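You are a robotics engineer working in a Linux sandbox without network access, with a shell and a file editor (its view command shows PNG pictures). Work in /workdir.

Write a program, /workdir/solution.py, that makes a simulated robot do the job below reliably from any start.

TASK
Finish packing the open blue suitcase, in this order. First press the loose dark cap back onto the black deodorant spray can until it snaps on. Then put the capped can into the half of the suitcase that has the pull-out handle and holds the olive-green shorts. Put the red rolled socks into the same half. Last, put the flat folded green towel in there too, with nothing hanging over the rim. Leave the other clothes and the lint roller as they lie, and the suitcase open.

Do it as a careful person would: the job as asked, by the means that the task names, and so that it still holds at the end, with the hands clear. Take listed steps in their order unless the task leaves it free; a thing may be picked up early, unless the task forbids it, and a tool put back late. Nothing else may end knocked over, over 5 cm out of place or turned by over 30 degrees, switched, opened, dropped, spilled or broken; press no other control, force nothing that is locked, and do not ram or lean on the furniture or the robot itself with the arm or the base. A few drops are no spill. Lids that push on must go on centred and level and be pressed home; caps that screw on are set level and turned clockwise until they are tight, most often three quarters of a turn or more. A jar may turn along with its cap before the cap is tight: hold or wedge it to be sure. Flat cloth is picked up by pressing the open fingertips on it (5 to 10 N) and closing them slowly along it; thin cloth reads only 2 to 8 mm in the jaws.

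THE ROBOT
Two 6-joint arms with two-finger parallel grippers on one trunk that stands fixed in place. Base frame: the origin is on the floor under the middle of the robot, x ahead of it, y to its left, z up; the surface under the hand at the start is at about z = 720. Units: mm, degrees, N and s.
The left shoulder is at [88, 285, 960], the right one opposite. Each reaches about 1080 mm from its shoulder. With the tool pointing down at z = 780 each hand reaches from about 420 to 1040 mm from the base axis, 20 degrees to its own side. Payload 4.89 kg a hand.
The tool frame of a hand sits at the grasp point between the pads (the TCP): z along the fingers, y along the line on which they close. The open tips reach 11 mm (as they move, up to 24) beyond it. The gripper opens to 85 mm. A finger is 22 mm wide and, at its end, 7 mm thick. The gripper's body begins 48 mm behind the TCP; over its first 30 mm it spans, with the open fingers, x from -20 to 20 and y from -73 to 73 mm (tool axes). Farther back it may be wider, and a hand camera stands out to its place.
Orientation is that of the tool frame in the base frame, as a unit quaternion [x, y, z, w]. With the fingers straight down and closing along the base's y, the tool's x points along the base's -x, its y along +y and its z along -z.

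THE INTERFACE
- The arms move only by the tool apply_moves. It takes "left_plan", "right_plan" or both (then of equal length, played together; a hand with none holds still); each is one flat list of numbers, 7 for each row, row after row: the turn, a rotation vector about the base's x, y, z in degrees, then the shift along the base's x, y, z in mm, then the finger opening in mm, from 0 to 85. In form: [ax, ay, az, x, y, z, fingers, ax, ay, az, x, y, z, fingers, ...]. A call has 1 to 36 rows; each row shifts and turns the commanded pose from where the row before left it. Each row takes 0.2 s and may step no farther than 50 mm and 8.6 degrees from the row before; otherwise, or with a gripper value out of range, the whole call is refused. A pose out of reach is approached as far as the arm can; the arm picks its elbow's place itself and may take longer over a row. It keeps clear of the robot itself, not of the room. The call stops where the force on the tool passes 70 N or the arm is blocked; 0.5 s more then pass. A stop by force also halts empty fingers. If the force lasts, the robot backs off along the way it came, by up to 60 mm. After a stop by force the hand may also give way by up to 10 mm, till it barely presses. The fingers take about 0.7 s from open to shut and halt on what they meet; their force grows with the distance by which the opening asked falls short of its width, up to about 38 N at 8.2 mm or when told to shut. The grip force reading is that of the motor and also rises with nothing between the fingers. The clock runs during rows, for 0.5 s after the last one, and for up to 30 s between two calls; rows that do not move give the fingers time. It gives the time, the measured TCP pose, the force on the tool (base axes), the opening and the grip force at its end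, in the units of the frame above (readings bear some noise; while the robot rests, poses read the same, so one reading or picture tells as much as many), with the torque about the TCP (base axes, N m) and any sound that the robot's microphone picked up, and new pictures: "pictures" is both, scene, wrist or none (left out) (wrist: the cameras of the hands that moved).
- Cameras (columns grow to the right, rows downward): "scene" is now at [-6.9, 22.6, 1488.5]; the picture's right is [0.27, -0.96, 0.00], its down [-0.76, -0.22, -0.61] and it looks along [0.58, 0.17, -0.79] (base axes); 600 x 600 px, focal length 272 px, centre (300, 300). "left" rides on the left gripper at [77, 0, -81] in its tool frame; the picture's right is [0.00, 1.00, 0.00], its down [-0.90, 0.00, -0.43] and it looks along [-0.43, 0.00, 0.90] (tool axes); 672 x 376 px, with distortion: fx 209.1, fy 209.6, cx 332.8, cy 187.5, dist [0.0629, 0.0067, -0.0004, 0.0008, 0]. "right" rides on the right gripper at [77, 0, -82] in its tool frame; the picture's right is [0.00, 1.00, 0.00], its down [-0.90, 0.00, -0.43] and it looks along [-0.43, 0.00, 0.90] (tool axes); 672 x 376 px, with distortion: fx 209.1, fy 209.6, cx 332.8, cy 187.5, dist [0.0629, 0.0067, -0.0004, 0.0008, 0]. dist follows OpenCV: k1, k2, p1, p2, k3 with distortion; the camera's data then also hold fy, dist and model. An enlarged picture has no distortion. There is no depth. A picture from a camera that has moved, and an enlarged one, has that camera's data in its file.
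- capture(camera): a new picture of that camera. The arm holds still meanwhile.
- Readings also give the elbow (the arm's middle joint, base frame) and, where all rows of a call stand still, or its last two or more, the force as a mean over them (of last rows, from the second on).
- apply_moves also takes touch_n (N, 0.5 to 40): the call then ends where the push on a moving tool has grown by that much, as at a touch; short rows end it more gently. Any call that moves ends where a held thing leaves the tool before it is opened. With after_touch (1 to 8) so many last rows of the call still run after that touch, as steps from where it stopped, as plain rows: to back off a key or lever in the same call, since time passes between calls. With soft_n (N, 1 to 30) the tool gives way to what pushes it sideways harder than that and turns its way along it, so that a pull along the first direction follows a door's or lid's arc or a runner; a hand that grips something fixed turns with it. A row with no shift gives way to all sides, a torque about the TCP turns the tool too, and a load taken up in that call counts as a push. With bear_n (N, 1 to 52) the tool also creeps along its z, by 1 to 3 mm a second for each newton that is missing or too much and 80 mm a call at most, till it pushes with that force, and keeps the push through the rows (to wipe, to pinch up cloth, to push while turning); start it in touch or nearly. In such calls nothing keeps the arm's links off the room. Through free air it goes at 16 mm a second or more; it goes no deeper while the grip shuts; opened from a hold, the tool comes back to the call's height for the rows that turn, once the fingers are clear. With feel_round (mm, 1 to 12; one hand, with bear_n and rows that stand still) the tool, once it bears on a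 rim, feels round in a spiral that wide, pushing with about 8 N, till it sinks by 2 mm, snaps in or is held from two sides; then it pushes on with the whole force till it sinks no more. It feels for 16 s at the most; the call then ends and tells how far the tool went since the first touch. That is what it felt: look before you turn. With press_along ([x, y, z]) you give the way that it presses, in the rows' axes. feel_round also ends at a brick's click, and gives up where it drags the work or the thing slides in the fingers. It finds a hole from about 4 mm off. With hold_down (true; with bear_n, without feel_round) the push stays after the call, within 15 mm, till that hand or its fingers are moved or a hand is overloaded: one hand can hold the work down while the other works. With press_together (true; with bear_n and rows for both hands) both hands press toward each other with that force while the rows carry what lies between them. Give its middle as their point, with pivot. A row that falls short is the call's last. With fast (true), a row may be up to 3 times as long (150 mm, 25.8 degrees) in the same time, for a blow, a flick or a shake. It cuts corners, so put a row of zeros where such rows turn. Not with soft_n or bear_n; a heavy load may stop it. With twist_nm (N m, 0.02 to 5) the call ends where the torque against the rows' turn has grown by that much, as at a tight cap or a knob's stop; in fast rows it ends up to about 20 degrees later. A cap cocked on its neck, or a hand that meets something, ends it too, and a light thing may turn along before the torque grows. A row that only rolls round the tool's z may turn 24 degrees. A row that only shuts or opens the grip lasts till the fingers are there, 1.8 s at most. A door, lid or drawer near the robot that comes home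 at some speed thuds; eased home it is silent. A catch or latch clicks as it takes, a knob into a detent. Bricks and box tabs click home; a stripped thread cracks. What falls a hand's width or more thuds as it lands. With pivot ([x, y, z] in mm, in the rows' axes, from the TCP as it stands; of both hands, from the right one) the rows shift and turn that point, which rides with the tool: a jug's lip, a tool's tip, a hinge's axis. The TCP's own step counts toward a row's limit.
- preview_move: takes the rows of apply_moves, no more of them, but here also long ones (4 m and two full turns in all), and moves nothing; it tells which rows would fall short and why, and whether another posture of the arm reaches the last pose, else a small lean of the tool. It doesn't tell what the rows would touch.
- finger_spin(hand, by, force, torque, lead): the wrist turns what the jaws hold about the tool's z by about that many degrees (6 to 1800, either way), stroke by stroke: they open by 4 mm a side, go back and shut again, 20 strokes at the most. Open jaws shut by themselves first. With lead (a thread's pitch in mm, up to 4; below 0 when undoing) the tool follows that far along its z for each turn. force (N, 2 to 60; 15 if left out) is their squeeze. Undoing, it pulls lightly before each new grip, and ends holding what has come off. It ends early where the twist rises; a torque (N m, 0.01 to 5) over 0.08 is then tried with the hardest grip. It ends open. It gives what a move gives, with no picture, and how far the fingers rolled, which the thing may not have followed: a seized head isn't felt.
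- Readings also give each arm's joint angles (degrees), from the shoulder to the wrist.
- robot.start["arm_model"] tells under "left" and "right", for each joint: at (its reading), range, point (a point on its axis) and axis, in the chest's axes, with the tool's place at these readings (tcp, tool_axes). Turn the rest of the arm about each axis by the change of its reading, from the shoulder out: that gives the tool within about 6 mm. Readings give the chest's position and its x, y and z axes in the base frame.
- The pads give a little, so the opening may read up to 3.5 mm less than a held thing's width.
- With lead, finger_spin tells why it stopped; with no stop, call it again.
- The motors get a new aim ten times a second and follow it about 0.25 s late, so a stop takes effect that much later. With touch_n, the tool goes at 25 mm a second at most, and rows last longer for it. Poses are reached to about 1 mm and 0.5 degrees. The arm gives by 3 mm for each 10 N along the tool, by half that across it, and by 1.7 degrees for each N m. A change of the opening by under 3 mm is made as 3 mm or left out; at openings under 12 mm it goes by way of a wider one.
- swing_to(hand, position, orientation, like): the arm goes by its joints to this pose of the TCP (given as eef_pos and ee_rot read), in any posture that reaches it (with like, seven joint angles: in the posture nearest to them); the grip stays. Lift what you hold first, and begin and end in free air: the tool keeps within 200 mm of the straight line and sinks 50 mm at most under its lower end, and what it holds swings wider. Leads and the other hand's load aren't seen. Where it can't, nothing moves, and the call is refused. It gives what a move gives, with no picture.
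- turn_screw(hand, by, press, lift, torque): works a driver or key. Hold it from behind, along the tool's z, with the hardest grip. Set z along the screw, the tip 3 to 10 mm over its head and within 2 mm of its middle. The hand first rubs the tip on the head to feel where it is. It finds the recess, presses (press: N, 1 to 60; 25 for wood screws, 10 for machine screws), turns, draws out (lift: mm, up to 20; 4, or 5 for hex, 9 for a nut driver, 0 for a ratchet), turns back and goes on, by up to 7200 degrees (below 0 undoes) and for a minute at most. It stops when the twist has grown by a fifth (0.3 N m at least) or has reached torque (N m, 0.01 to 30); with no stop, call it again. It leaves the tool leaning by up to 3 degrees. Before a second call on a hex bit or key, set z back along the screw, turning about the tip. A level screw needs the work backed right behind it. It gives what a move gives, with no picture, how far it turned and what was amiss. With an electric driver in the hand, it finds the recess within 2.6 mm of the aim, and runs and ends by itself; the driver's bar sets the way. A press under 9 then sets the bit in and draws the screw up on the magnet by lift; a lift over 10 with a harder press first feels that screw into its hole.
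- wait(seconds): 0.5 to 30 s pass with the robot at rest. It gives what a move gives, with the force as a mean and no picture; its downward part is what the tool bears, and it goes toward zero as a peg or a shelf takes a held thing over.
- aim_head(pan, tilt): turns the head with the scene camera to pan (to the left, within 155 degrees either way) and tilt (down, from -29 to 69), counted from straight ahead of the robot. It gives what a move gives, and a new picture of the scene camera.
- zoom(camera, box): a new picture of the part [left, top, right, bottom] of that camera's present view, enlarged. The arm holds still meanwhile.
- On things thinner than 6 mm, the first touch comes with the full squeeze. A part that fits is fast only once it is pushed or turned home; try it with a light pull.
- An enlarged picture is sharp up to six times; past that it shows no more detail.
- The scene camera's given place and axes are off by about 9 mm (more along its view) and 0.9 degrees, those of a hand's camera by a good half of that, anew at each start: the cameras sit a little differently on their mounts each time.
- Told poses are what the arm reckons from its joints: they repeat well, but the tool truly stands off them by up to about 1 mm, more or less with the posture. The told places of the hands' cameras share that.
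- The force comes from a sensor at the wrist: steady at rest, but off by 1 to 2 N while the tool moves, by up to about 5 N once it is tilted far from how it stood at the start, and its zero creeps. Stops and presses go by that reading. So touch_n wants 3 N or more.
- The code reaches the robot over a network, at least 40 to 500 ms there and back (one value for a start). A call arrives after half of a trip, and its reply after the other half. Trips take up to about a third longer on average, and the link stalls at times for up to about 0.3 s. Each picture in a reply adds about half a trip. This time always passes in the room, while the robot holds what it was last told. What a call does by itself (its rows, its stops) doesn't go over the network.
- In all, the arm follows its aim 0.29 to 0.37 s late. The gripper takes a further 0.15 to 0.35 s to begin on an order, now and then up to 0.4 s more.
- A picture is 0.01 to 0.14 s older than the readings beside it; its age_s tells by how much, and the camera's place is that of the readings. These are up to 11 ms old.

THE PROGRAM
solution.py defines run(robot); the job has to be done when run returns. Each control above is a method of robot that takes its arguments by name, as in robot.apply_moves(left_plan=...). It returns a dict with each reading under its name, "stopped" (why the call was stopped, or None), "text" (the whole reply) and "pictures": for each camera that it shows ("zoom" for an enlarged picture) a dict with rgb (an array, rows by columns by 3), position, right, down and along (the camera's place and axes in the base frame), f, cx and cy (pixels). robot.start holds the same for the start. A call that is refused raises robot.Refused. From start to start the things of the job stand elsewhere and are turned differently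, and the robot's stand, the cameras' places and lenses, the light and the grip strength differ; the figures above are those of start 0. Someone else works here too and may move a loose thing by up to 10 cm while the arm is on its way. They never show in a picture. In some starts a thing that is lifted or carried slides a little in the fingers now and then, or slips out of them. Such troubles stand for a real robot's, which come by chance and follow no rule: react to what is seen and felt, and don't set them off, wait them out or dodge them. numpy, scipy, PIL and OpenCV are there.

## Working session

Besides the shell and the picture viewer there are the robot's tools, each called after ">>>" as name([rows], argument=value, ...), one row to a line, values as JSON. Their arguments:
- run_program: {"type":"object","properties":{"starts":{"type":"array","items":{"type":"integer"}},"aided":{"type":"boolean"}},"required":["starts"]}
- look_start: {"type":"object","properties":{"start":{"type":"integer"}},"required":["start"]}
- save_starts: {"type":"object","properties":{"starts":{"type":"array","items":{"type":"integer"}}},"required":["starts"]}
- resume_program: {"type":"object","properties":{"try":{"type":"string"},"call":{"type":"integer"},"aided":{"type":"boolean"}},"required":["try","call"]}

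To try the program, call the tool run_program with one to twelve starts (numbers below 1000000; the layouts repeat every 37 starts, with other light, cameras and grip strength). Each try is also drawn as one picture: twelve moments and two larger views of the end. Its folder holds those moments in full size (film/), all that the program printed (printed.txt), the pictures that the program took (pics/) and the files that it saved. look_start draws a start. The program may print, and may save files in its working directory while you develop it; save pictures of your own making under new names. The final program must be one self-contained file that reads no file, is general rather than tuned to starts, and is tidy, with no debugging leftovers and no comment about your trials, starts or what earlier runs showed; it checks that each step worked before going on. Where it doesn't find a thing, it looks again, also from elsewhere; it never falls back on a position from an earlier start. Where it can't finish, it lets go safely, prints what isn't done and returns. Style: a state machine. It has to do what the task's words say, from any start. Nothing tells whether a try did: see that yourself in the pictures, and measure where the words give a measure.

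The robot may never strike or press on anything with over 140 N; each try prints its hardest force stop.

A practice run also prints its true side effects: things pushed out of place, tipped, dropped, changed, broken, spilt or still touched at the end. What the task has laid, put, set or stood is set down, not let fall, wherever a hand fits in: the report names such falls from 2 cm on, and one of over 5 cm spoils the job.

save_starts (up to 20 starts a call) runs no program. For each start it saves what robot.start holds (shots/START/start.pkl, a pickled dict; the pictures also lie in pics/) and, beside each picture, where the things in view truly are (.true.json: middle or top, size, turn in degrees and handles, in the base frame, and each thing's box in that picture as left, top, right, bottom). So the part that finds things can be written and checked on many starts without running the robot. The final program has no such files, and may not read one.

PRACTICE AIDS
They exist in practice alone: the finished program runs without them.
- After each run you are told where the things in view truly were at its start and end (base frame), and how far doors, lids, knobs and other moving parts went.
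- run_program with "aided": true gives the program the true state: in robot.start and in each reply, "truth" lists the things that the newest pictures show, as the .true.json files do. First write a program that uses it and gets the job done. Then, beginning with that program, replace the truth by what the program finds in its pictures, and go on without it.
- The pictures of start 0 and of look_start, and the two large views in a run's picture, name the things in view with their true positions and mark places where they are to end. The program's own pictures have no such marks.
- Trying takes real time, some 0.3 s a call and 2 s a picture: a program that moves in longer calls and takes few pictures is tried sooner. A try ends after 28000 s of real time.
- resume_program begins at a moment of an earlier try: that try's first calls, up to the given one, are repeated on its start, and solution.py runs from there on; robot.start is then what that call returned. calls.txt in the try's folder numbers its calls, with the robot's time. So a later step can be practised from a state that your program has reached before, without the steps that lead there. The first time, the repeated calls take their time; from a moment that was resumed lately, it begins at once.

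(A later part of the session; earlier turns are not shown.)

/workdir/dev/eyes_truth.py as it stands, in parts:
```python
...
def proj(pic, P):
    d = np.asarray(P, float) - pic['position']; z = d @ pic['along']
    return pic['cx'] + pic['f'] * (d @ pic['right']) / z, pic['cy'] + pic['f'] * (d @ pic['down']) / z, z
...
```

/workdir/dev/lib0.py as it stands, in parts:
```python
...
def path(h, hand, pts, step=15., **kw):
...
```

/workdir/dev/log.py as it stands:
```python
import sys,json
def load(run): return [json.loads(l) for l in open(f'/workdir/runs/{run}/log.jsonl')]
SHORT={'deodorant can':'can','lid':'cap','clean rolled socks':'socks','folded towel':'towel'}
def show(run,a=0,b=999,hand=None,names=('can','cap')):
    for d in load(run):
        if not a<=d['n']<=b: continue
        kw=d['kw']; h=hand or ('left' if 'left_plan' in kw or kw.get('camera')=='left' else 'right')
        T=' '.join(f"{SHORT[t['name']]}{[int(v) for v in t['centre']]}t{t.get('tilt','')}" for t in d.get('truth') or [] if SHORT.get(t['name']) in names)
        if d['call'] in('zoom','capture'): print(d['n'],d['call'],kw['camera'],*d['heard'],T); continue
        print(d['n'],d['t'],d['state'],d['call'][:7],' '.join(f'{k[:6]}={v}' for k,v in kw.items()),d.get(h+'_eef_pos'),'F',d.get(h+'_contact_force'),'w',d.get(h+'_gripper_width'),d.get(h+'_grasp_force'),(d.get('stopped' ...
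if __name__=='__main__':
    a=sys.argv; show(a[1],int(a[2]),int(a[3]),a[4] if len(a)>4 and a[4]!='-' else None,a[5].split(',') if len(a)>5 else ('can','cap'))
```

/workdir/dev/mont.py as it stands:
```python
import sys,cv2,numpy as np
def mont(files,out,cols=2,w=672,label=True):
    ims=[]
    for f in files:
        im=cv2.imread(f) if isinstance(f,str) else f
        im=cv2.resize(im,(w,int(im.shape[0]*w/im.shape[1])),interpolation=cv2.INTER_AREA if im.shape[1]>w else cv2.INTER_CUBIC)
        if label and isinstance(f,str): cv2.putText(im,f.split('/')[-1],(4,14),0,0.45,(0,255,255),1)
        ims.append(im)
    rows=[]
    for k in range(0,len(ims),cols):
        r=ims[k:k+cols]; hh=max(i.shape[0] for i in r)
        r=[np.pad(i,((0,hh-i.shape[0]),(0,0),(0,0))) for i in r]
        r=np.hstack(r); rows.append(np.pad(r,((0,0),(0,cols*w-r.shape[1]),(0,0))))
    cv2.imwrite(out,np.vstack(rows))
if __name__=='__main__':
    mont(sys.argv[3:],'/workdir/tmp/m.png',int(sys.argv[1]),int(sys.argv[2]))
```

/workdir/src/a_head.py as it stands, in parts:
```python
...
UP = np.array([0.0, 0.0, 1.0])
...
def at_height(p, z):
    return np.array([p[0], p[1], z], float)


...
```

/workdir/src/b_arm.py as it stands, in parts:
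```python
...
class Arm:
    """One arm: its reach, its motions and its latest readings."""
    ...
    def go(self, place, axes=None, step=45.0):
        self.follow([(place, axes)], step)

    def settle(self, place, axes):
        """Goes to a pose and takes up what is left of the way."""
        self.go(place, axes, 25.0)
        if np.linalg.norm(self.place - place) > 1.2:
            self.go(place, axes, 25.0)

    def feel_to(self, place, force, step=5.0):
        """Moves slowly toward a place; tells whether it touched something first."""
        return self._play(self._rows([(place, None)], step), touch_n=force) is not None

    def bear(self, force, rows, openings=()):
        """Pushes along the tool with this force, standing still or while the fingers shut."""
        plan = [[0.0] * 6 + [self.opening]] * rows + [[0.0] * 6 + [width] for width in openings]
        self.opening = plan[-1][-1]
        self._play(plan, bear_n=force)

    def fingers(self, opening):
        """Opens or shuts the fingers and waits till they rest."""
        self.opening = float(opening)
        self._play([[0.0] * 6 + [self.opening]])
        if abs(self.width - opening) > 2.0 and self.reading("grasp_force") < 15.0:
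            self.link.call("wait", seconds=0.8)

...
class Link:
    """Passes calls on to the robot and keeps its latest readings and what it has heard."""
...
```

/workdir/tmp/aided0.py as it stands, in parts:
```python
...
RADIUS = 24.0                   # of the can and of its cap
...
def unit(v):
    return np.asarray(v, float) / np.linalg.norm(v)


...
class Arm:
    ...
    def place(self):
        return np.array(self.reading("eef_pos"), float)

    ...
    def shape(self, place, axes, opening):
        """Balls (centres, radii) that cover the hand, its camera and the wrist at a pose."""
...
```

```bash
cd /workdir; python3 dev/log.py 012_start13 62 76 left can,cap | cut -c1-230; echo; python3 dev/log.py 012_start4 84 92 left socks| cut -c1-200; python3 dev/log.py 012_start5 83 91 left socks| cut -c1-200; echo; python3 dev/log.py 012_start28 33 53 right| grep -v -e zoom -e capture | cut -c1-200; python3 - <<'E'
import sys; sys.path.insert(0,'dev')
from log import *
import glob,os
for r in sorted(glob.glob('runs/012_*')):
    L=load(os.path.basename(r)); print(r,[(d['n'],d['state'],d['heard']) for d in L if d['heard']])
E
```

```text
62 72.4 take_can apply_m left_p=2 [289.3, 145.6, 864.8] F [-1.1, -1.4, 2.8] w 85.1 0.0  can[229, 135, 797]t0 cap[229, 135, 864]t0
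63 capture left can[229, 135, 797]t0 cap[229, 135, 864]t0
64 zoom left can[229, 135, 797]t0 cap[229, 135, 864]t0
65 77.2 take_can apply_m left_p=18 touch_=4 [227.6, 135.0, 805.9] F [-0.8, -0.8, 2.5] w 85.1 0.1  can[229, 135, 797]t0 cap[229, 135, 864]t0
66 79.0 take_can apply_m left_p=1 [227.7, 135.0, 806.0] F [-0.5, -0.3, 3.2] w 47.6 30.9  can[229, 135, 797]t0 cap[229, 135, 864]t0
67 capture left can[229, 135, 797]t0 cap[229, 135, 864]t0
68 81.4 take_can apply_m left_p=7 [227.6, 134.6, 959.7] F [-1.4, -0.5, 0.5] w 50.7 30.1  can[248, 138, 888]t2 cap[250, 139, 956]t2
69 capture left can[248, 138, 888]t2 cap[250, 139, 956]t2
70 83.8 lay_can apply_m left_p=23 [391.2, 31.4, 960.0] F [-1.4, -0.2, 0.5] w 38.1 0.0 stopped in row 7 (left hand): the held thing left the tool;  heard: thud can[373, 145, 744]t90 cap[439, 151, 744]t90
71 capture left can[373, 136, 744]t90 cap[440, 141, 744]t90
72 86.6 lay_can wait second=2 [391.2, 31.5, 960.1] F [-1.5, -0.4, 0.6] w 38.1 0.0  can[377, 90, 744]t90 cap[444, 95, 744]t90
73 capture left can[377, 90, 744]t90 cap[444, 95, 744]t90
74 88.2 lay_can apply_m left_p=1 [391.2, 31.5, 960.1] F [-1.5, -0.4, 0.6] w 53.2 0.1  can[377, 90, 744]t90 cap[444, 95, 744]t90
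75 91.8 lay_can apply_m left_p=14 [429.8, 640.5, 1099.6] F [0.2, -0.8, -0.2] w 85.1 0.0  can[377, 90, 744]t90
76 capture scene can[377, 90, 744]t90

84 104.1 take_socks apply_m left_p=1 [800.1, 119.7, 749.5] F [-0.6, -0.4, 5.3] w 55.5 30.0  socks[800, 120, 748]t
85 106.2 take_socks apply_m left_p=7 [799.3, 119.3, 918.0] F [0.3, -0.3, -0.1] w 55.2 30.9  socks[799, 120, 916]t
86 capture left socks[799, 120, 917]t
87 111.0 lay_socks apply_m left_p=20 [795.7, -28.0, 850.2] F [0.5, -0.5, 0.6] w 55.2 30.6  socks[796, -28, 849]t
88 113.6 lay_socks apply_m left_p=20 touch_=4 [796.3, -29.2, 812.3] F [0.2, -0.7, 0.9] w 55.2 30.7 stopped in row 10 (left hand): the force on the tool changed socks[796, -29, 811]t
89 114.8 lay_socks apply_m left_p=1 [796.2, -29.2, 812.4] F [0.0, -0.4, 0.8] w 72.5 0.1  socks[796, -36, 778]t
90 116.1 lay_socks apply_m left_p=3 [796.3, -29.2, 929.8] F [0.0, -0.7, 0.7] w 72.5 0.0  socks[796, -36, 778]t
91 capture left socks[796, -36, 778]t
92 capture scene socks[796, -36, 778]t
83 103.5 take_socks apply_m left_p=1 [700.5, 69.4, 750.3] F [-1.0, 0.3, 6.0] w 53.6 43.8  socks[701, 70, 749]t
84 105.7 take_socks apply_m left_p=7 [699.3, 69.5, 916.3] F [0.0, 0.4, -0.6] w 53.2 43.5  socks[700, 70, 914]t
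85 capture left socks[700, 70, 914]t
86 110.6 lay_socks apply_m left_p=20 [695.0, -78.5, 850.2] F [-0.6, 0.0, -0.1] w 53.2 43.7  socks[695, -78, 848]t
87 113.0 lay_socks apply_m left_p=20 touch_=4 [695.4, -78.8, 820.4] F [-0.5, -0.7, 1.9] w 53.2 43.3 stopped in row 9 (left hand): the force on the tool changed  socks[695, -79, 818]t
88 114.3 lay_socks apply_m left_p=1 [695.1, -77.7, 820.1] F [-0.8, -0.1, 0.0] w 72.4 0.3  socks[675, -113, 787]t
89 115.7 lay_socks apply_m left_p=3 [694.7, -78.0, 930.0] F [-0.8, -0.3, -0.3] w 72.4 0.1  socks[675, -113, 787]t
90 capture left socks[675, -113, 787]t
91 capture scene socks[675, -113, 787]t

33 44.1 take_cap apply_m right_=8 [349.7, 109.8, 930.0] F [0.4, -0.2, -0.3] w 48.0 21.9  can[283, 140, 797]t0 cap[350, 110, 925]t0
36 46.3 seat_cap apply_m right_=3 [309.1, 67.6, 949.5] F [1.0, 0.0, 0.4] w 48.0 21.4  can[283, 140, 797]t0 cap[310, 68, 944]t1
39 48.3 seat_cap apply_m right_=2 [283.0, 139.8, 929.4] F [0.6, -0.7, -0.3] w 48.0 21.9  can[283, 140, 797]t0 cap[283, 140, 924]t1
40 49.4 seat_cap apply_m right_=1 [283.1, 139.6, 916.0] F [-0.5, 0.7, -0.1] w 48.0 21.6  can[283, 140, 797]t0 cap[284, 140, 911]t0
43 52.0 seat_cap wait second=1.0 [283.2, 139.7, 916.2] F [-0.2, 0.8, -0.1] w 48.0 21.0  can[283, 140, 797]t0 cap[284, 140, 911]t0
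44 55.6 seat_cap apply_m right_=15 touch_=3.5 [283.6, 140.5, 870.5] F [1.0, -0.7, 0.7] w 48.0 21.3 stopped in row 14 (right hand): the force on the tool change can[284, 140, 797]t0 cap[284, 140, 865]t
47 58.8 seat_cap apply_m right_=8 bear_n=15 [283.7, 140.6, 870.3] F [0.4, -1.5, 13.6] w 48.0 22.0  can[284, 140, 797]t0 cap[284, 140, 865]t0
48 61.2 seat_cap apply_m right_=8 bear_n=32 [283.6, 141.0, 861.3] F [-4.3, -3.4, 30.2] w 47.5 21.1  can[284, 140, 797]t0 cap[284, 140, 865]t0
49 63.7 seat_cap apply_m right_=8 bear_n=50 [284.6, 142.1, 849.8] F [-0.3, -0.8, 25.0] w 49.2 27.8  heard: snap can[286, 141, 797]t0 cap[285, 141, 864]t1
50 64.9 seat_cap apply_m right_=2 [284.1, 141.8, 850.2] F [1.1, 3.0, 7.0] w 49.2 27.4  can[285, 141, 797]t0 cap[285, 141, 864]t0
51 66.2 seat_cap apply_m right_=2 [283.6, 140.8, 853.6] F [1.0, 0.4, -1.5] w 48.8 27.5  can[285, 140, 801]t1 cap[284, 140, 868]t1
52 67.9 seat_cap wait second=1.0 [283.6, 140.9, 853.8] F [0.9, 0.6, -1.5] w 48.8 27.5  can[285, 140, 801]t1 cap[284, 140, 868]t1
53 69.6 seat_cap apply_m right_=6 touch_=3.5 [283.7, 140.8, 850.2] F [0.7, 0.2, -0.4] w 48.8 27.6 stopped in row 5 (right hand): the force on the tool changed can[285, 140, 797]t1 cap[284, 140, 864]t1
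runs/012_start1 [(71, 'lay_can', ['heard: thud'])]
runs/012_start12 [(72, 'lay_can', ['heard: thud'])]
runs/012_start13 [(48, 'seat_cap', ['heard: snap']), (70, 'lay_can', ['heard: thud'])]
runs/012_start2 [(70, 'lay_can', ['heard: thud'])]
runs/012_start28 [(49, 'seat_cap', ['heard: snap'])]
runs/012_start3 [(71, 'lay_can', ['heard: thud'])]
runs/012_start36 [(47, 'seat_cap', ['heard: snap'])]
runs/012_start4 [(71, 'lay_can', ['heard: thud'])]
runs/012_start5 [(48, 'seat_cap', ['heard: snap']), (50, 'seat_cap', ['heard: pop']), (70, 'lay_can', ['heard: thud'])]
runs/012_start6 [(71, 'lay_can', ['heard: thud'])]
```

```bash
cd /workdir; python3 dev/log.py 012_start5 47 54 right | cut -c1-200; python3 dev/log.py 012_start1 70 75 left | cut -c1-200;  python3 dev/log.py 012_start4 72 76 left | cut -c1-200; python3 dev/log.py 012_start5 71 75 left | cut -c1-200; python3 dev/mont.py 3 500 $(ls runs/012_start1/pics/*zoom.png | tail -1) $(ls runs/012_start4/pics/*zoom.png | tail -1) $(ls runs/012_start13/pics/*zoom.png | tail -1) $(ls runs/012_start1/pics/*zoom.png | sed -n '8p;11p;12p')
```

```text
47 48.8 seat_cap apply_m right_=8 bear_n=15 [252.9, 88.3, 869.3] F [-1.7, -2.7, 14.9] w 47.1 21.7  can[253, 87, 797]t0 cap[253, 88, 865]t0
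48 51.2 seat_cap apply_m right_=8 bear_n=32 [252.6, 89.0, 861.9] F [-4.2, -4.7, 31.5] w 47.1 22.2  heard: snap can[253, 88, 797]t0 cap[253, 88, 864]t0
49 52.3 seat_cap apply_m right_=2 [252.7, 88.9, 861.9] F [-1.7, 0.4, 9.9] w 47.1 21.6  can[253, 88, 797]t0 cap[253, 88, 864]t0
50 53.5 seat_cap apply_m right_=2 [252.8, 88.1, 865.2] F [-0.1, -0.3, -0.3] w 47.1 21.5  heard: pop can[253, 88, 797]t0 cap[253, 87, 867]t0
51 55.1 seat_cap wait second=1.0 [252.9, 88.2, 865.4] F [0.2, -0.5, -0.5] w 47.1 21.2  can[253, 88, 797]t0 cap[253, 87, 867]t0
52 56.4 seat_cap apply_m right_=6 touch_=3.5 [252.8, 88.7, 862.9] F [-0.1, -0.2, 0.4] w 47.1 21.4 stopped in row 4 (right hand): the force on the tool changed can[253, 88, 797]t0 cap[253, 88, 865]t0
53 58.0 seat_cap apply_m right_=1 [252.8, 88.7, 862.9] F [-0.3, -0.1, 0.1] w 70.5 0.1  can[253, 88, 797]t0 cap[253, 88, 865]t0
54 59.3 seat_cap apply_m right_=3 [252.5, 87.7, 980.3] F [-0.1, -0.2, -0.6] w 70.5 0.1  can[253, 88, 797]t0 cap[253, 88, 865]t0
70 capture left can[332, 84, 951]t0 cap[333, 83, 1019]t0
71 84.4 lay_can apply_m left_p=25 [739.6, -207.9, 849.7] F [0.6, -0.4, -2.7] w 47.6 33.3  heard: thud can[739, -218, 850]t90 cap[654, -71, 770]t90
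72 capture left can[739, -218, 850]t90 cap[654, -71, 770]t90
73 88.9 lay_can apply_m left_p=19 touch_=4 [739.5, -207.6, 769.6] F [1.0, 0.0, -0.5] w 47.6 33.6 stopped in row 19 (left hand): the force on the tool changed can[739, -217, 770]t90 cap[654, -71, 770]t
74 90.4 lay_can apply_m left_p=1 [739.4, -207.6, 769.6] F [0.9, -0.3, -1.1] w 70.4 0.1  can[745, -217, 770]t90 cap[654, -71, 770]t90
75 91.9 lay_can apply_m left_p=4 [739.6, -207.9, 920.3] F [0.5, -0.2, -1.7] w 70.4 0.1  can[745, -217, 770]t90 cap[654, -71, 770]t90
72 capture left can[791, -167, 852]t90 cap[756, 5, 770]t90
73 90.0 lay_can apply_m left_p=20 touch_=4 [790.5, -156.7, 770.2] F [0.8, 0.5, 1.9] w 47.7 26.0 stopped in row 19 (left hand): the force on the tool changed can[790, -165, 771]t90 cap[756, 5, 770]t90
74 91.4 lay_can apply_m left_p=1 [790.4, -156.7, 770.2] F [0.9, 0.2, 1.5] w 70.4 0.1  can[788, -165, 770]t90 cap[756, 5, 770]t90
75 92.9 lay_can apply_m left_p=4 [789.8, -156.5, 919.8] F [0.8, 0.2, 1.1] w 70.4 0.0  can[788, -165, 770]t90 cap[756, 5, 770]t90
76 capture left can[788, -165, 770]t90 cap[756, 5, 770]t90
71 capture left can[689, -214, 850]t90 cap[685, -41, 770]t90
72 88.4 lay_can apply_m left_p=19 touch_=4 [689.5, -207.4, 770.1] F [0.3, 0.4, 1.3] w 47.7 36.6 stopped in row 18 (left hand): the force on the tool changed can[690, -215, 770]t90 cap[685, -41, 770]t9
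73 90.0 lay_can apply_m left_p=1 [689.4, -207.4, 770.0] F [0.1, 0.1, 0.5] w 70.5 0.2  can[682, -215, 770]t90 cap[685, -41, 770]t90
74 91.5 lay_can apply_m left_p=4 [688.8, -207.4, 920.1] F [0.1, 0.1, 0.1] w 70.5 0.0  can[682, -215, 770]t90 cap[685, -41, 770]t90
75 capture left can[682, -215, 770]t90 cap[685, -41, 770]t90
```

View /workdir/tmp/m.png

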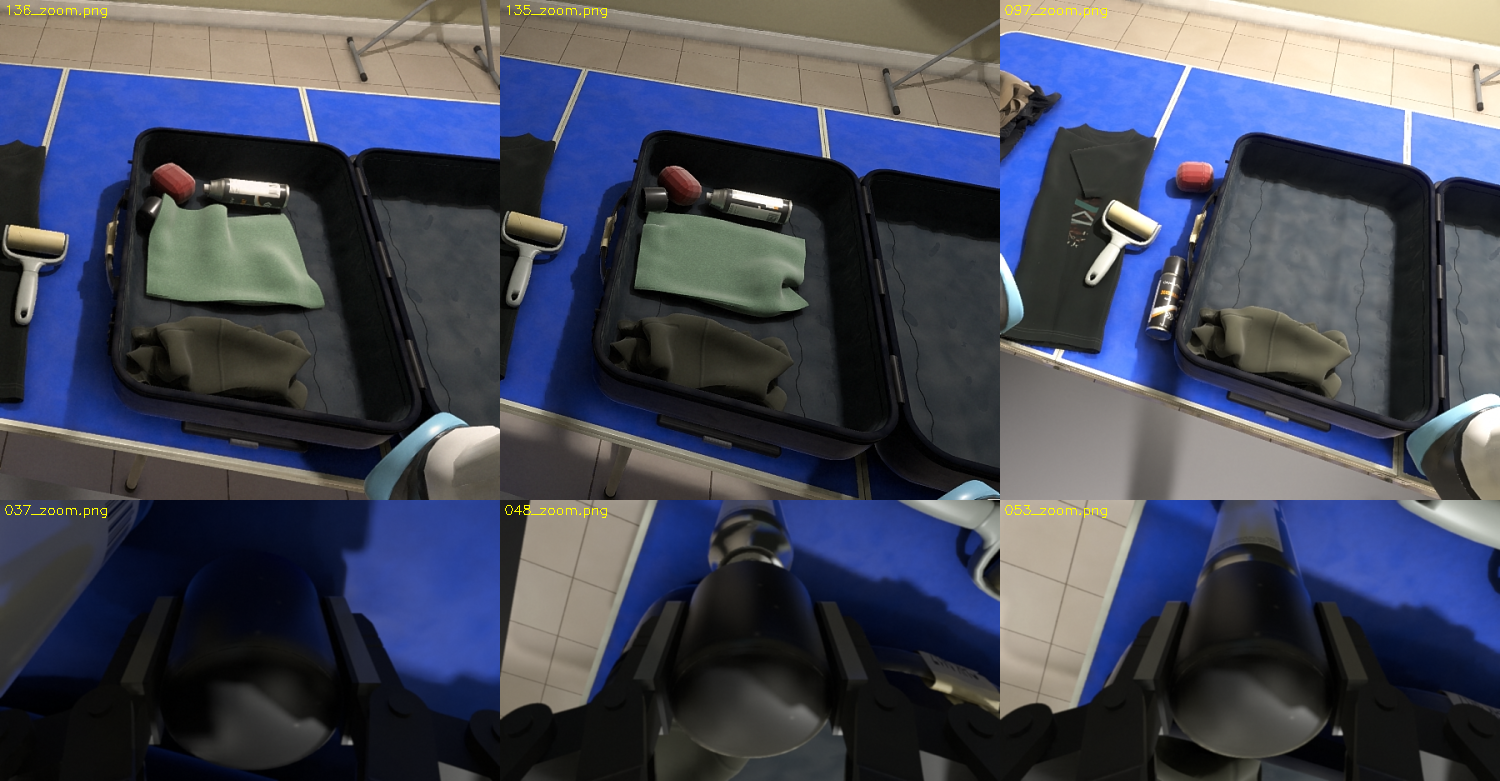

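```bash
cd /workdir
cat src/a_head.py src/b_arm.py > solution.py; cat >> solution.py <<'E'

def run(robot):
    L = Link(robot); a = Arm(L, 'right'); a.opening = 42.0
    def tell(tag):
        r = L.readings
        print(tag, a.place, r['right_contact_force'], a.width, L.heard, [(t['name'][:3], t['centre'], t['tilt']) for t in r['truth'] if t['name'] in ('lid', 'deodorant can')])
    p = a.place
    a.fingers(62); a.go(at_height(p, 925), step=25); a.fingers(0); a.settle(at_height(p, 922), a.axes)
    a.feel_to(at_height(p, 900), 3.5, 3); tell('touch')
    for f in (10, 20, 30, 40, 50):
        a.bear(f, 6); tell(f)
        if L.heard: break
    a.go(a.place + 45 * UP, step=10); tell('up')
E
python3 - <<'E'
import sys; sys.path.insert(0,'/workdir/dev')
from log import *
import glob,os,numpy as np
for r in sorted(glob.glob('/workdir/runs/01[02]_*')):
    L=load(os.path.basename(r)); last={}; out=[]
    for d in L:
        for t in d.get('truth') or []:
            c=np.array(t['centre'])
            if t['name'] in last and np.linalg.norm(c-last[t['name']])>6:
                own={'lid':('cap','can'),'deodorant can':('take_can','lay_can'),'clean rolled socks':('socks',),'folded towel':('towel',)}.get(t['name'],())
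                if not any(o in d['state'] for o in own) or (d['state'].startswith('take') and c[2]-last[t['name']][2]<2): out.append((d['n'],d['state'],t['name'],(c-last[t['name']]).tolist()))
            last[t['name']]=c
    print(r[-11:],out)
E
```

```text
/010_start0 [(94, 'take_towel', 'folded towel', [1.0, 20.0, 1.0])]
/010_start1 []
010_start12 []
010_start13 []
/010_start2 []
/010_start3 []
/012_start1 [(110, 'lay_towel', 'lid', [9.0, 27.0, 0.0])]
012_start12 [(102, 'take_towel', 'folded towel', [0.0, 19.0, 1.0])]
012_start13 [(70, 'lay_can', 'lint roller', [4.0, 20.0, -4.0])]
/012_start2 [(89, 'lay_socks', 'deodorant can', [-9.0, -1.0, 0.0])]
012_start28 []
/012_start3 [(101, 'take_towel', 'folded towel', [1.0, 19.0, 1.0])]
012_start36 [(49, 'seat_cap', 'deodorant can', [1.0, 0.0, 8.0]), (51, 'seat_cap', 'deodorant can', [0.0, 0.0, -9.0]), (99, 'take_towel', 'folded towel', [0.0, 20.0, 1.0]), (103, 'take_towel', 'folded towel', [1.0, 6.0, -1.0])]
/012_start4 []
/012_start5 []
/012_start6 [(101, 'take_towel', 'folded towel', [0.0, 20.0, 1.0]), (105, 'take_towel', 'folded towel', [-1.0, 7.0, -1.0])]
```

>>> resume_program(try="012_start1", call=44, aided=true)

```text
start 1: the program ran to its end; ended at 58 s after 8 calls; force stops 0; side effects: none; picture: runs/013_start1/film.png
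truly, at the start (base frame, mm): deodorant can middle [332.0, 85.0, 797.0], turned -23.0 degrees; suitcase middle [561.0, -184.0, 780.0], turned -90.0 degrees; clean rolled socks middle [750.0, 70.0, 748.0]; folded towel middle [402.0, 600.0, 725.0], its own corners [[507.0, 751.0, 723.0], [499.0, 749.0, 729.0], [500.0, 451.0, 728.0], [503.0, 453.0, 723.0]], 53% lying open; baggage label middle [578.0, 17.0, 816.0], its own corners [[547.0, 16.0, 794.0], [618.0, 19.0, 798.0], [587.0, 17.0, 829.0], [564.0, 17.0, 835.0]], 24% lying open; lint roller middle [505.0, 158.0, 745.0], turned -86.0 degrees; grey lint roller roll middle [582.0, 163.0, 748.0], turned to -0.7 degrees (shut 0.0, open 360.0); dirt-bike t-shirt middle [589.0, 277.0, 726.0], its own corners (two of the hem, then the upper outer ends) [[279.0, 222.0, 731.0], [278.0, 219.0, 727.0], [778.0, 245.0, 725.0], [758.0, 372.0, 732.0]], the middle of its top edge [858.0, 323.0, 722.0], 51% lying open; third lock dial middle [407.0, 2.0, 782.0], turned to 252.0 degrees (shut 0.0, open 324.0); second lock dial middle [392.0, 2.0, 782.0], turned to 72.0 degrees (shut 0.0, open 324.0); lid middle [400.0, 60.0, 741.0], turned -90.0 degrees; first lock dial middle [378.0, 2.0, 782.0], turned to 144.0 degrees (shut 0.0, open 324.0); back right wheel middle [872.0, -345.0, 754.0], turned to 0.0 degrees (shut 0.0, open 360.0); suitcase pull handle middle [457.0, -198.0, 734.0], slid to 0.0 (shut 0.0, open 400.0)
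truly, at the end (base frame, mm): deodorant can middle [333.0, 85.0, 797.0], turned -23.0 degrees; suitcase middle [561.0, -184.0, 780.0], turned -90.0 degrees; clean rolled socks middle [750.0, 70.0, 748.0]; folded towel middle [402.0, 600.0, 725.0], its own corners [[507.0, 751.0, 723.0], [499.0, 749.0, 729.0], [500.0, 451.0, 728.0], [503.0, 453.0, 723.0]], 53% lying open; lid middle [333.0, 85.0, 864.0], turned -89.0 degrees; first lock dial middle [378.0, 2.0, 782.0], turned to 144.0 degrees (shut 0.0, open 324.0); second lock dial middle [392.0, 2.0, 782.0], turned to 72.0 degrees (shut 0.0, open 324.0); third lock dial middle [407.0, 2.0, 782.0], turned to 252.0 degrees (shut 0.0, open 324.0); lint roller middle [505.0, 158.0, 745.0], turned -86.0 degrees; baggage label middle [578.0, 17.0, 816.0], its own corners [[547.0, 16.0, 794.0], [618.0, 19.0, 798.0], [587.0, 17.0, 829.0], [564.0, 17.0, 835.0]], 24% lying open; olive shorts middle [381.0, -156.0, 770.0], its own corners (two of the hem, then the upper outer ends) [[308.0, -39.0, 792.0], [308.0, -257.0, 756.0], [466.0, -234.0, 747.0], [423.0, -24.0, 747.0]], the middle of its top edge [424.0, -155.0, 747.0], 27% lying open; grey lint roller roll middle [582.0, 163.0, 748.0], turned to -0.7 degrees (shut 0.0, open 360.0); pull handle release button middle [275.0, -198.0, 734.0], slid to -0.0 (shut 0.0, open 4.0); suitcase pull handle middle [457.0, -198.0, 734.0], slid to 0.0 (shut 0.0, open 400.0); dirt-bike t-shirt middle [589.0, 277.0, 726.0], its own corners (two of the hem, then the upper outer ends) [[279.0, 222.0, 731.0], [278.0, 219.0, 727.0], [778.0, 245.0, 725.0], [758.0, 372.0, 732.0]], the middle of its top edge [858.0, 323.0, 722.0], 51% lying open
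truly, parts that move: grey lint roller roll turns from 0 (shut) to 360 (open) degrees: -0.7 at the start, -0.7 to -0.7 on the way, -0.7 at the end; third lock dial turns from 0 (shut) to 324 (open) degrees: 252 at the start, 252 to 252 on the way, 252 at the end; second lock dial turns from 0 (shut) to 324 (open) degrees: 72 at the start, 72 to 72 on the way, 72 at the end; first lock dial turns from 0 (shut) to 324 (open) degrees: 144 at the start, 144 to 144 on the way, 144 at the end; back right wheel turns from 0 (shut) to 360 (open) degrees: 0 at the start, 0 to 0 on the way, 0 at the end; suitcase pull handle slides from 0 (shut) to 400 (open) mm: 0 at the start, 0 to 0 on the way, 0 at the end; suitcase lid turns from 0 (shut) to 180 (open) degrees: 180 at the start, 180 to 180 on the way, 180 at the end; pull handle release button slides from 0 (shut) to 4 (open) mm: -0 at the start, -0 to -0 on the way, -0 at the end
touch [333.1  84.9 910.5] [0.5, -0.2, 1.0] 0.0 [] [('deo', [333.0, 85.0, 797.0], 0), ('lid', [332.0, 85.0, 865.0], 0)]
10 [333.6  85.6 910.4] [-0.5, -1.6, 10.1] 0.0 [] [('deo', [333.0, 85.0, 797.0], 0), ('lid', [333.0, 86.0, 865.0], 0)]
20 [333.7  85.7 909.1] [-1.5, -2.5, 21.1] 0.0 ['heard: snap'] [('deo', [333.0, 86.0, 797.0], 0), ('lid', [333.0, 86.0, 864.0], 0)]
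up [332.9  85.4 945.7] [0.4, -0.1, -0.5] 0.0 ['heard: snap'] [('deo', [333.0, 85.0, 797.0], 0), ('lid', [333.0, 85.0, 864.0], 0)]
```

```bash
cd /workdir
cat > dev/data.py <<'E'
import json,glob,os,sys,cv2,numpy as np
sys.path.insert(0,'/workdir/dev')
from pic import load as loadpic
from log import load as loadlog
SHORT={'deodorant can':'can','lid':'cap','clean rolled socks':'socks','folded towel':'towel'}
def shots(run):
    files=[f for f in sorted(glob.glob(f'/workdir/runs/{run}/pics/*.png'),key=lambda f:int(os.path.basename(f).split('_')[0])) if not os.path.basename(f).startswith('000')]
    out=[];known={};i=0;read={}
    for d in loadlog(run):
        for t in d.get('truth') or []: known[SHORT.get(t['name'],t['name'])]=t
        if 't' in d: read=d
        if d['call']=='start': continue
        for p in d['pics']:
            if i>=len(files): break
            f=files[i];i+=1
            assert f.endswith(p+'.png'),(f,p,d['n'])
            out.append(dict(n=d['n'],state=d['state'],cam=d['kw'].get('camera',p),zoom=p=='zoom',file=f,truth=dict(known),read=read,run=run))
    return out
def runs(*pats): return [os.path.basename(r) for p in pats for r in sorted(glob.glob('/workdir/runs/'+p))]
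if __name__=='__main__':
    for k,s in enumerate(shots(sys.argv[1])): print(k,s['n'],s['state'],s['cam'],'Z' if s['zoom'] else '',end=' | ')
E
python3 dev/data.py 012_start1; python3 - <<'E'
import sys; sys.path.insert(0,'/workdir/dev')
from data import *; from mont import mont
F=[]
for r in runs('012_start[1256]','012_start28','012_start36'):
    S=shots(r); F+=[S[k]['file'] for k in (6,8,10,15)]
mont(F,'/workdir/tmp/m.png',4,480)
E
```

```text
0 3 survey scene  | 1 4 survey scene Z | 2 5 survey scene  | 3 6 survey scene  | 4 7 survey scene Z | 5 8 survey left  | 6 10 survey right  | 7 12 survey right  | 8 13 survey right Z | 9 15 survey right  | 10 16 survey right Z | 11 18 survey right  | 12 19 survey right Z | 13 20 take_cap scene  | 14 22 take_cap right  | 15 23 take_cap right Z | 16 26 take_cap right  | 17 27 take_cap right Z | 18 29 take_cap right  | 19 31 take_cap right  | 20 32 take_cap right Z | 21 34 take_cap right  | 22 35 take_cap right Z | 23 37 seat_cap right  | 24 38 seat_cap right Z | 25 41 seat_cap right  | 26 42 seat_cap right Z | 27 45 seat_cap right  | 28 46 seat_cap right Z | 29 56 seat_cap right  | 30 57 seat_cap right Z | 31 58 take_can scene  | 32 61 take_can left  | 33 62 take_can left Z | 34 64 take_can left  | 35 65 take_can left Z | 36 68 take_can left  | 37 70 take_can left  | 38 72 lay_can left  | 39 76 lay_can left  | 40 77 take_socks scene  | 41 79 take_socks left  | 42 80 take_socks left Z | 43 83 take_socks left  | 44 86 take_socks left  | 45 91 lay_socks left  | 46 92 take_towel scene  | 47 94 take_towel left  | 48 95 take_towel left Z | 49 97 take_towel left  | 50 98 take_towel left Z | 51 103 take_towel left  | 52 105 take_towel left  | 53 106 take_towel scene  | 54 108 lay_towel scene  | 55 109 lay_towel scene Z | 56 114 inspect left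  | 57 116 inspect scene  | 58 117 inspect scene Z | 
```

View /workdir/tmp/m.png

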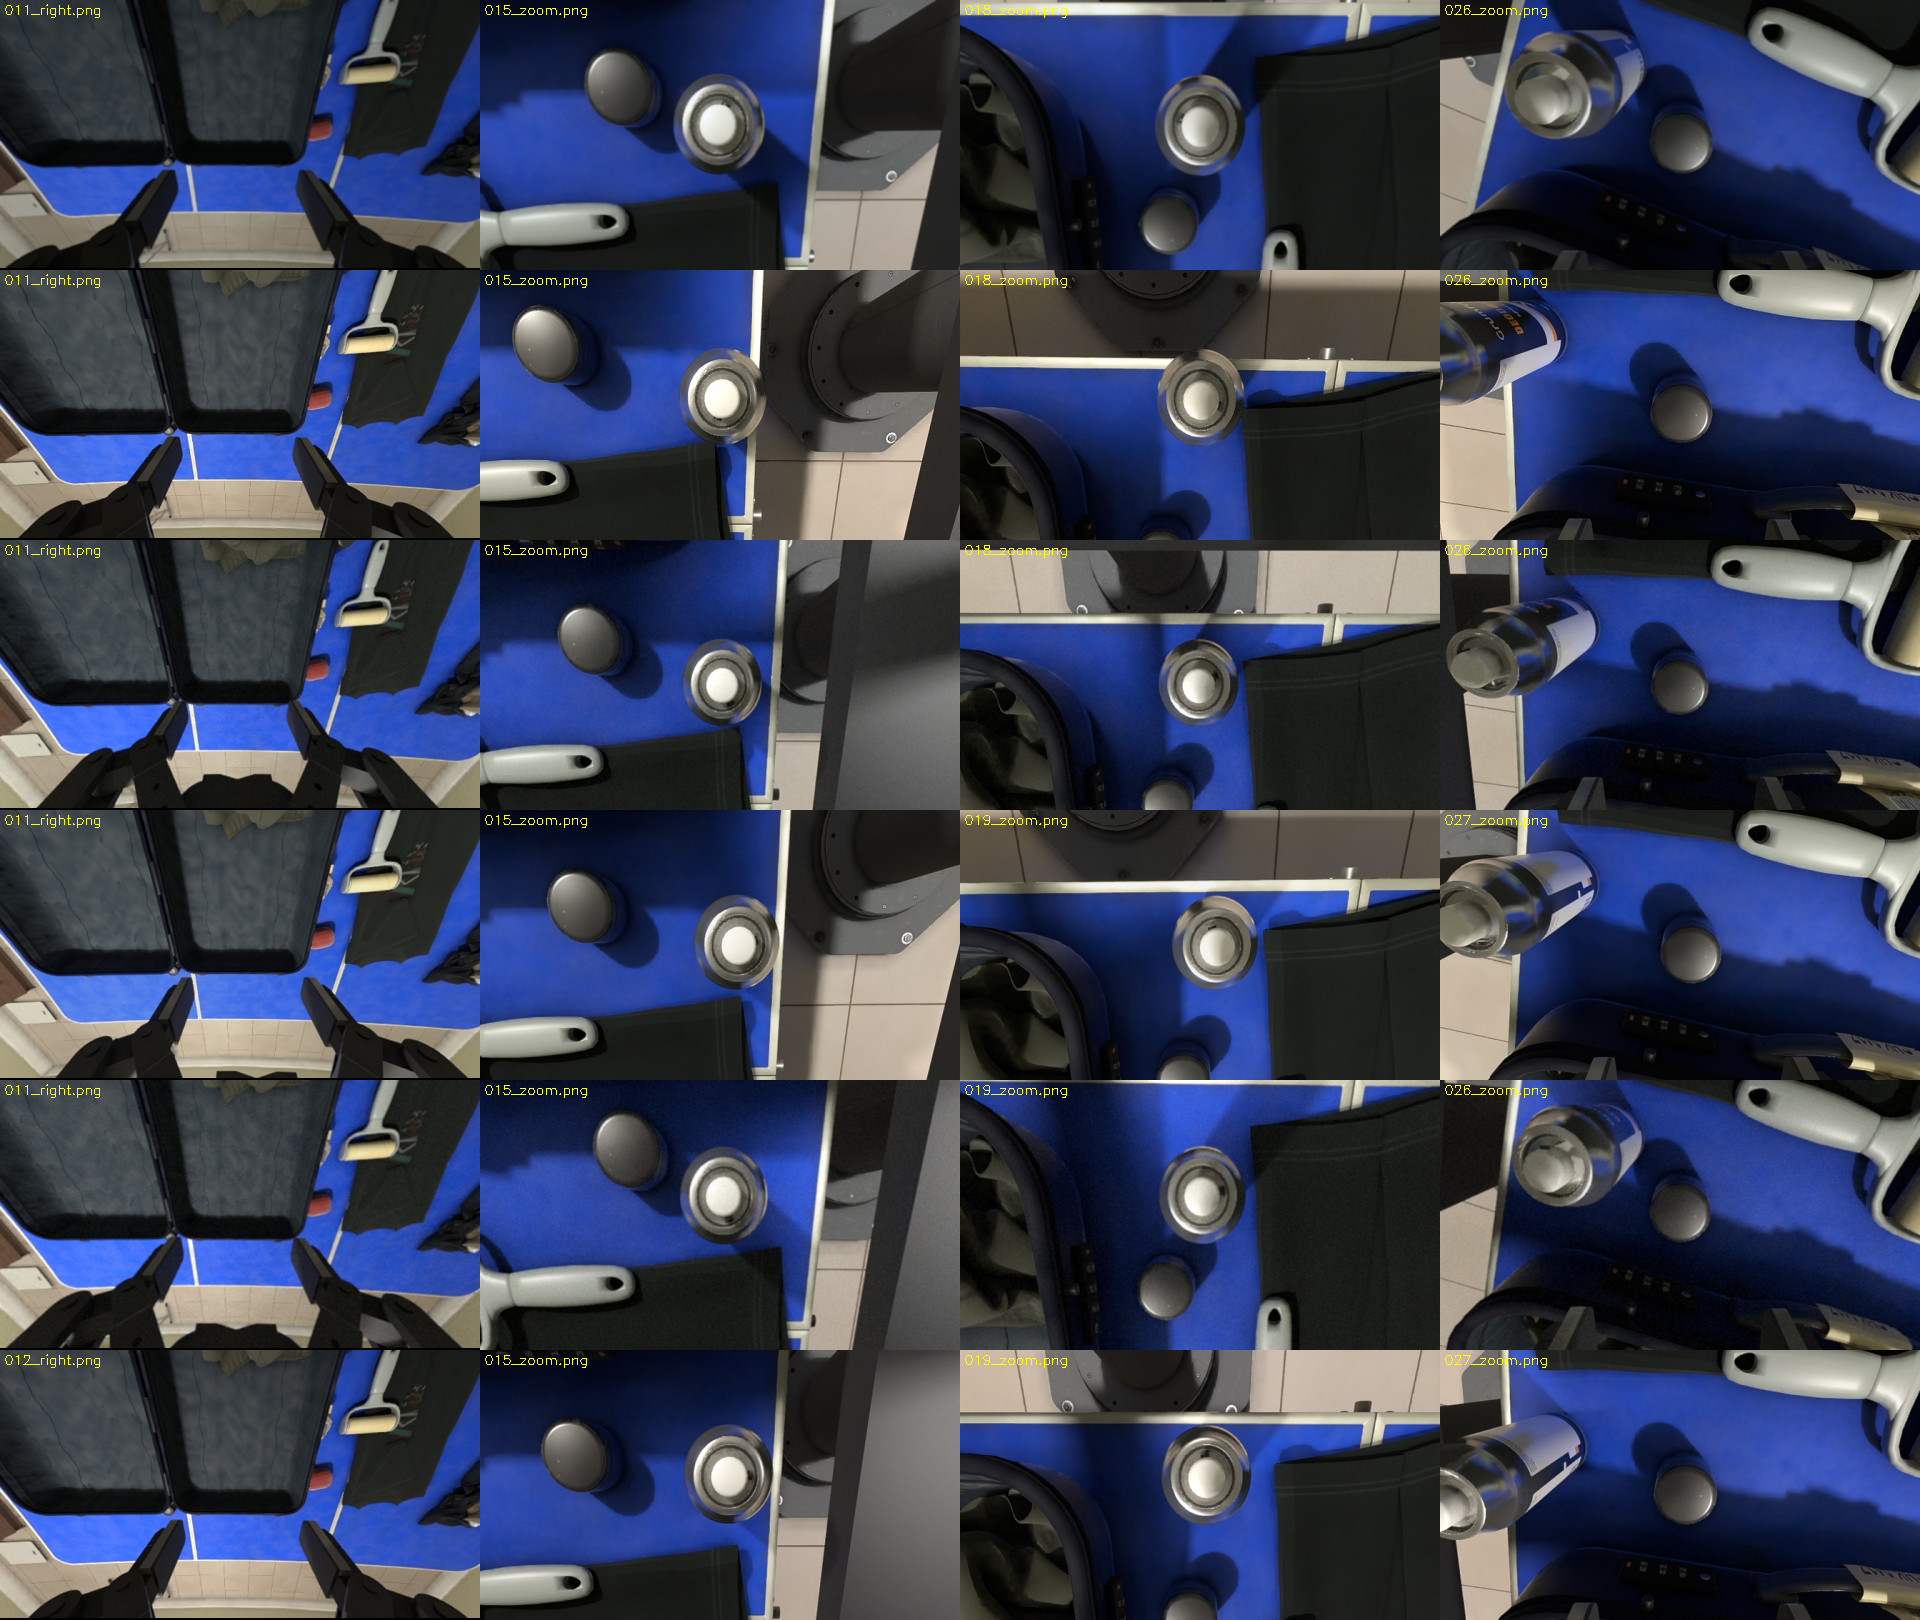

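```bash
cd /workdir; cat > src/d_picture.py <<'E'


# ---------------------------------------------------------------- pictures

class Picture:
    """An undistorted picture together with the pose of its camera."""

    def __init__(self, data, shift=(0.0, 0.0, 0.0)):
        self.rgb = np.asarray(data["rgb"], np.float32)
        self.position = np.array(data["position"], float) + shift
        self.frame = np.array([data["right"], data["down"], data["along"]], float)
        self.focal = float(data["f"])
        self.middle = np.array([data["cx"], data["cy"]], float) - 0.5
        self._edges = {}

    def pixels(self, points):
        seen = (points - self.position).astype(np.float32) @ self.frame.T.astype(np.float32)
        return (self.middle + self.focal * seen[..., :2] / np.maximum(seen[..., 2:], 1.0)).astype(np.float32)

    def scale(self, point):
        """Pixels for each mm at a place."""
        return self.focal / max((point - self.position) @ self.frame[2], 50.0)

    def shows(self, points):
        pixels = self.pixels(points)
        return np.all((pixels >= 0.0) & (pixels <= np.array(self.rgb.shape[1::-1]) - 1.0), axis=-1)

    @staticmethod
    def sample(image, pixels):
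        """The image's values at any array of pixels; zero beyond its border."""
        flat = pixels.reshape(-1, 2)
        grid = np.pad(flat, ((0, -len(flat) % 1024), (0, 0))).reshape(-1, 1024, 2)
        values = cv2.remap(image, grid, None, cv2.INTER_LINEAR)
        return values.reshape(-1, *image.shape[2:])[:len(flat)].reshape(*pixels.shape[:-1], *image.shape[2:])

    def colours(self, points):
        """Smoothed colours at places."""
        return self.sample(cv2.GaussianBlur(self.rgb, (0, 0), 1.2), self.pixels(points))

    def edges(self, blur, crisp):
        """Edge directions as doubled-angle vectors: up to 1 long on any clear edge, or (crisp) growing with contrast."""
        key = (round(max(blur, 0.8), 1), crisp)
        if key not in self._edges:
            smooth = cv2.GaussianBlur(np.sqrt(self.rgb + 6.0), (0, 0), key[0])
            du, dv = (cv2.Sobel(smooth, cv2.CV_32F, *order) for order in ((1, 0), (0, 1)))
            uu, vv, uv = (du * du).sum(axis=2), (dv * dv).sum(axis=2), (du * dv).sum(axis=2)
            power = uu + vv + 6.0 * np.percentile(uu + vv, 35) + (0.6 / key[0]) ** 2
            self._edges[key] = np.dstack([uu - vv, 2.0 * uv]) / (power ** (0.7 if crisp else 1.0))[..., None]
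        return self._edges[key]

    def agreement(self, outline, blur, crisp=False):
        """How well outlines (points, their directions, their weights) lie on the picture's edges."""
        points, directions, weights = outline
        pixels = self.pixels(points)
        run = self.pixels(points + directions) - pixels
        du, dv = run[..., 0], run[..., 1]
        edge = self.sample(self.edges(blur, crisp), pixels)
        along = (edge[..., 0] * (dv * dv - du * du) - edge[..., 1] * 2.0 * du * dv) / (du * du + dv * dv + 1e-9)
        return (along * weights).sum(axis=-1) / weights.sum(axis=-1)


def grid(centre, reach, step):
    """Places on a level square grid round a centre."""
    steps = np.arange(-math.ceil(reach / step), math.ceil(reach / step) + 1) * step
    return centre + np.stack(np.broadcast_arrays(steps[:, None], steps[None, :], 0.0), axis=-1)


@dataclass(frozen=True)
class Shape:
    """A turned solid: corners (height, radius) of its profile from foot to head, and how much each ring counts."""
    profile: tuple
    ring_weights: tuple
    side_weight: float

    @property
    def length(self):
        return self.profile[-1][0]

    def outline(self, centres, axis, eye, count=24):
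        """The edges that an eye sees of the solid at each of these centres."""
        centres = np.asarray(centres, float)[..., None, :]
        corners = np.array([(0.0, 0.0), *self.profile, (self.length, 0.0)]) - (self.length / 2.0, 0.0)
        faces = np.diff(corners, axis=0)
        first = unit(np.cross(axis, (0.6, 0.48, 0.64)))
        angles = np.linspace(0.0, 2.0 * math.pi, count, endpoint=False)[:, None]
        spokes = np.cos(angles) * first + np.sin(angles) * np.cross(axis, first)
        parts = []
        for (height, radius), before, after, weight in zip(corners[1:], faces, faces[1:], self.ring_weights):
            if weight:
                points = centres + height * axis + radius * spokes
                facing = [((eye - points) * (rise * spokes - widening * axis)).sum(axis=-1) > 0.0
                          for rise, widening in (before, after)]
                parts.append((points, np.cross(axis, spokes), weight * (facing[0] | facing[1])))
        toward = eye - centres - ((eye - centres) @ axis)[..., None] * axis
        distance = np.maximum(np.linalg.norm(toward, axis=-1, keepdims=True), 1e-3)
        near = np.minimum(RADIUS / distance, 1.0)
        heights = np.linspace(0.06, 0.94, count // 2)[:, None] * faces[1][0] + corners[1][0]
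        for side in (-1.0, 1.0):
            spoke = (near * toward + side * np.sqrt(1.0 - near ** 2) * np.cross(axis, toward)) / distance
            slant = np.clip(2.0 * (distance - RADIUS) / np.linalg.norm(eye - centres, axis=-1, keepdims=True), 0.0, 1.0)
            parts.append((centres + heights * axis + RADIUS * spoke, axis, self.side_weight * slant[..., 0]))
        return (np.concatenate([points for points, _, _ in parts], axis=-2),
                np.concatenate([np.broadcast_to(way, points.shape[-2:]) for points, way, _ in parts]),
                np.concatenate([np.broadcast_to(weight, points.shape[:-1]) for points, _, weight in parts], axis=-1))
E
cat > dev/env.py <<'E'
import sys; sys.path.insert(0,'/workdir/dev')
from data import shots,runs,loadpic
from mont import mont
import os,glob,json,time
for _n in sorted(glob.glob('/workdir/src/[a-e]_*.py')): exec(compile(open(_n).read(),_n,'exec'))
def P(s): return Picture(loadpic(s['file']))
def draw(pic,outline,col=(0,255,0),im=None,gamma=0.7):
    im=(255*(pic.rgb[:,:,::-1]/255)**gamma).astype(np.uint8).copy() if im is None else im
    for p,w in zip(pic.pixels(outline[0]).reshape(-1,2),outline[2].ravel()):
        if w>0 and abs(p).max()<5000: cv2.circle(im,(int(round(p[0]*4)),int(round(p[1]*4))),4,col,-1,cv2.LINE_AA,2)
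    return im
E
cat > tmp/t1.py <<'E'
exec(open('/workdir/dev/env.py').read())
BARE=Shape(((0,24),(124,24),(137,16),(141,16),(141,12),(141,8.5),(154,8.5)),(.5,1,0,1,1,0,1),1.)
ims=[]
for r in runs('012_start[125]','012_start36'):
    S=shots(r); c=np.array(S[8]['truth']['can']['centre'])
    pic=P(S[8]); G=grid(c,15,.5); sc=pic.agreement(BARE.outline(G,UP,pic.position),1.0,True); b=G.reshape(-1,3)[sc.argmax()]
    rs=np.arange(4,28,.25); an=np.linspace(0,2*np.pi,90)[:,None]
    d=(np.cos(an)*[1,0,0]+np.sin(an)*[0,1,0])
    pts=at_height(b,861)+rs[:,None,None]*d
    e=np.array([pic.agreement((p,np.cross(UP,d),np.ones(90)),.8,True) for p in pts])
    pk=[(rs[i],round(e[i],1)) for i in range(1,len(rs)-1) if e[i]>e[i-1] and e[i]>e[i+1]]
    print(r,b-c,round(pic.position[2]),[(float(a),float(x)) for a,x in pk])
for k in (4,15,33,35):
    S=shots('012_start2'); pic=P(S[k]); c=np.array(S[k]['truth']['can']['centre'])
    ims.append(draw(pic,BARE.outline(c,UP,pic.position)))
S=shots('012_start1'); pic=P(S[15]); ims.append(draw(pic,BARE.outline(np.array(S[15]['truth']['can']['centre']),UP,pic.position)))
ims.append(cv2.imread(S[58]['file'])[190:270,220:360])
mont(ims,'/workdir/tmp/m.png',3,640)
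E
python3 tmp/t1.py
```

```text
012_start1 [ 1.5 -2.   0. ] 1057 [(4.75, 0.0), (8.5, 3.8), (13.5, 3.4), (16.5, 2.8), (18.25, 2.0), (20.25, 2.0), (22.5, 1.9)]
012_start2 [1. 0. 0.] 1056 [(4.75, 0.0), (8.75, 3.2), (12.25, 3.4), (14.0, 2.2), (15.5, 2.6), (17.0, 1.7), (19.75, 1.5), (22.0, 1.5), (25.5, -0.2), (26.5, -0.2)]
012_start5 [2.5 6.  0. ] 1052 [(4.75, 1.5), (7.75, 1.7), (9.25, 2.8), (12.25, 2.6), (13.75, 1.5), (14.75, 1.5), (16.5, 1.7), (20.5, 1.1), (21.25, 1.1), (22.25, 1.2), (26.25, 0.5)]
012_start36 [-3.  -1.5  0. ] 1056 [(4.5, 0.0), (8.0, 2.6), (9.0, 2.6), (11.25, 1.6), (12.5, 2.9), (13.5, 3.1), (14.25, 2.9), (16.0, 3.5), (17.75, 2.2), (20.75, 2.6), (21.5, 2.9), (26.0, 0.7)]
```

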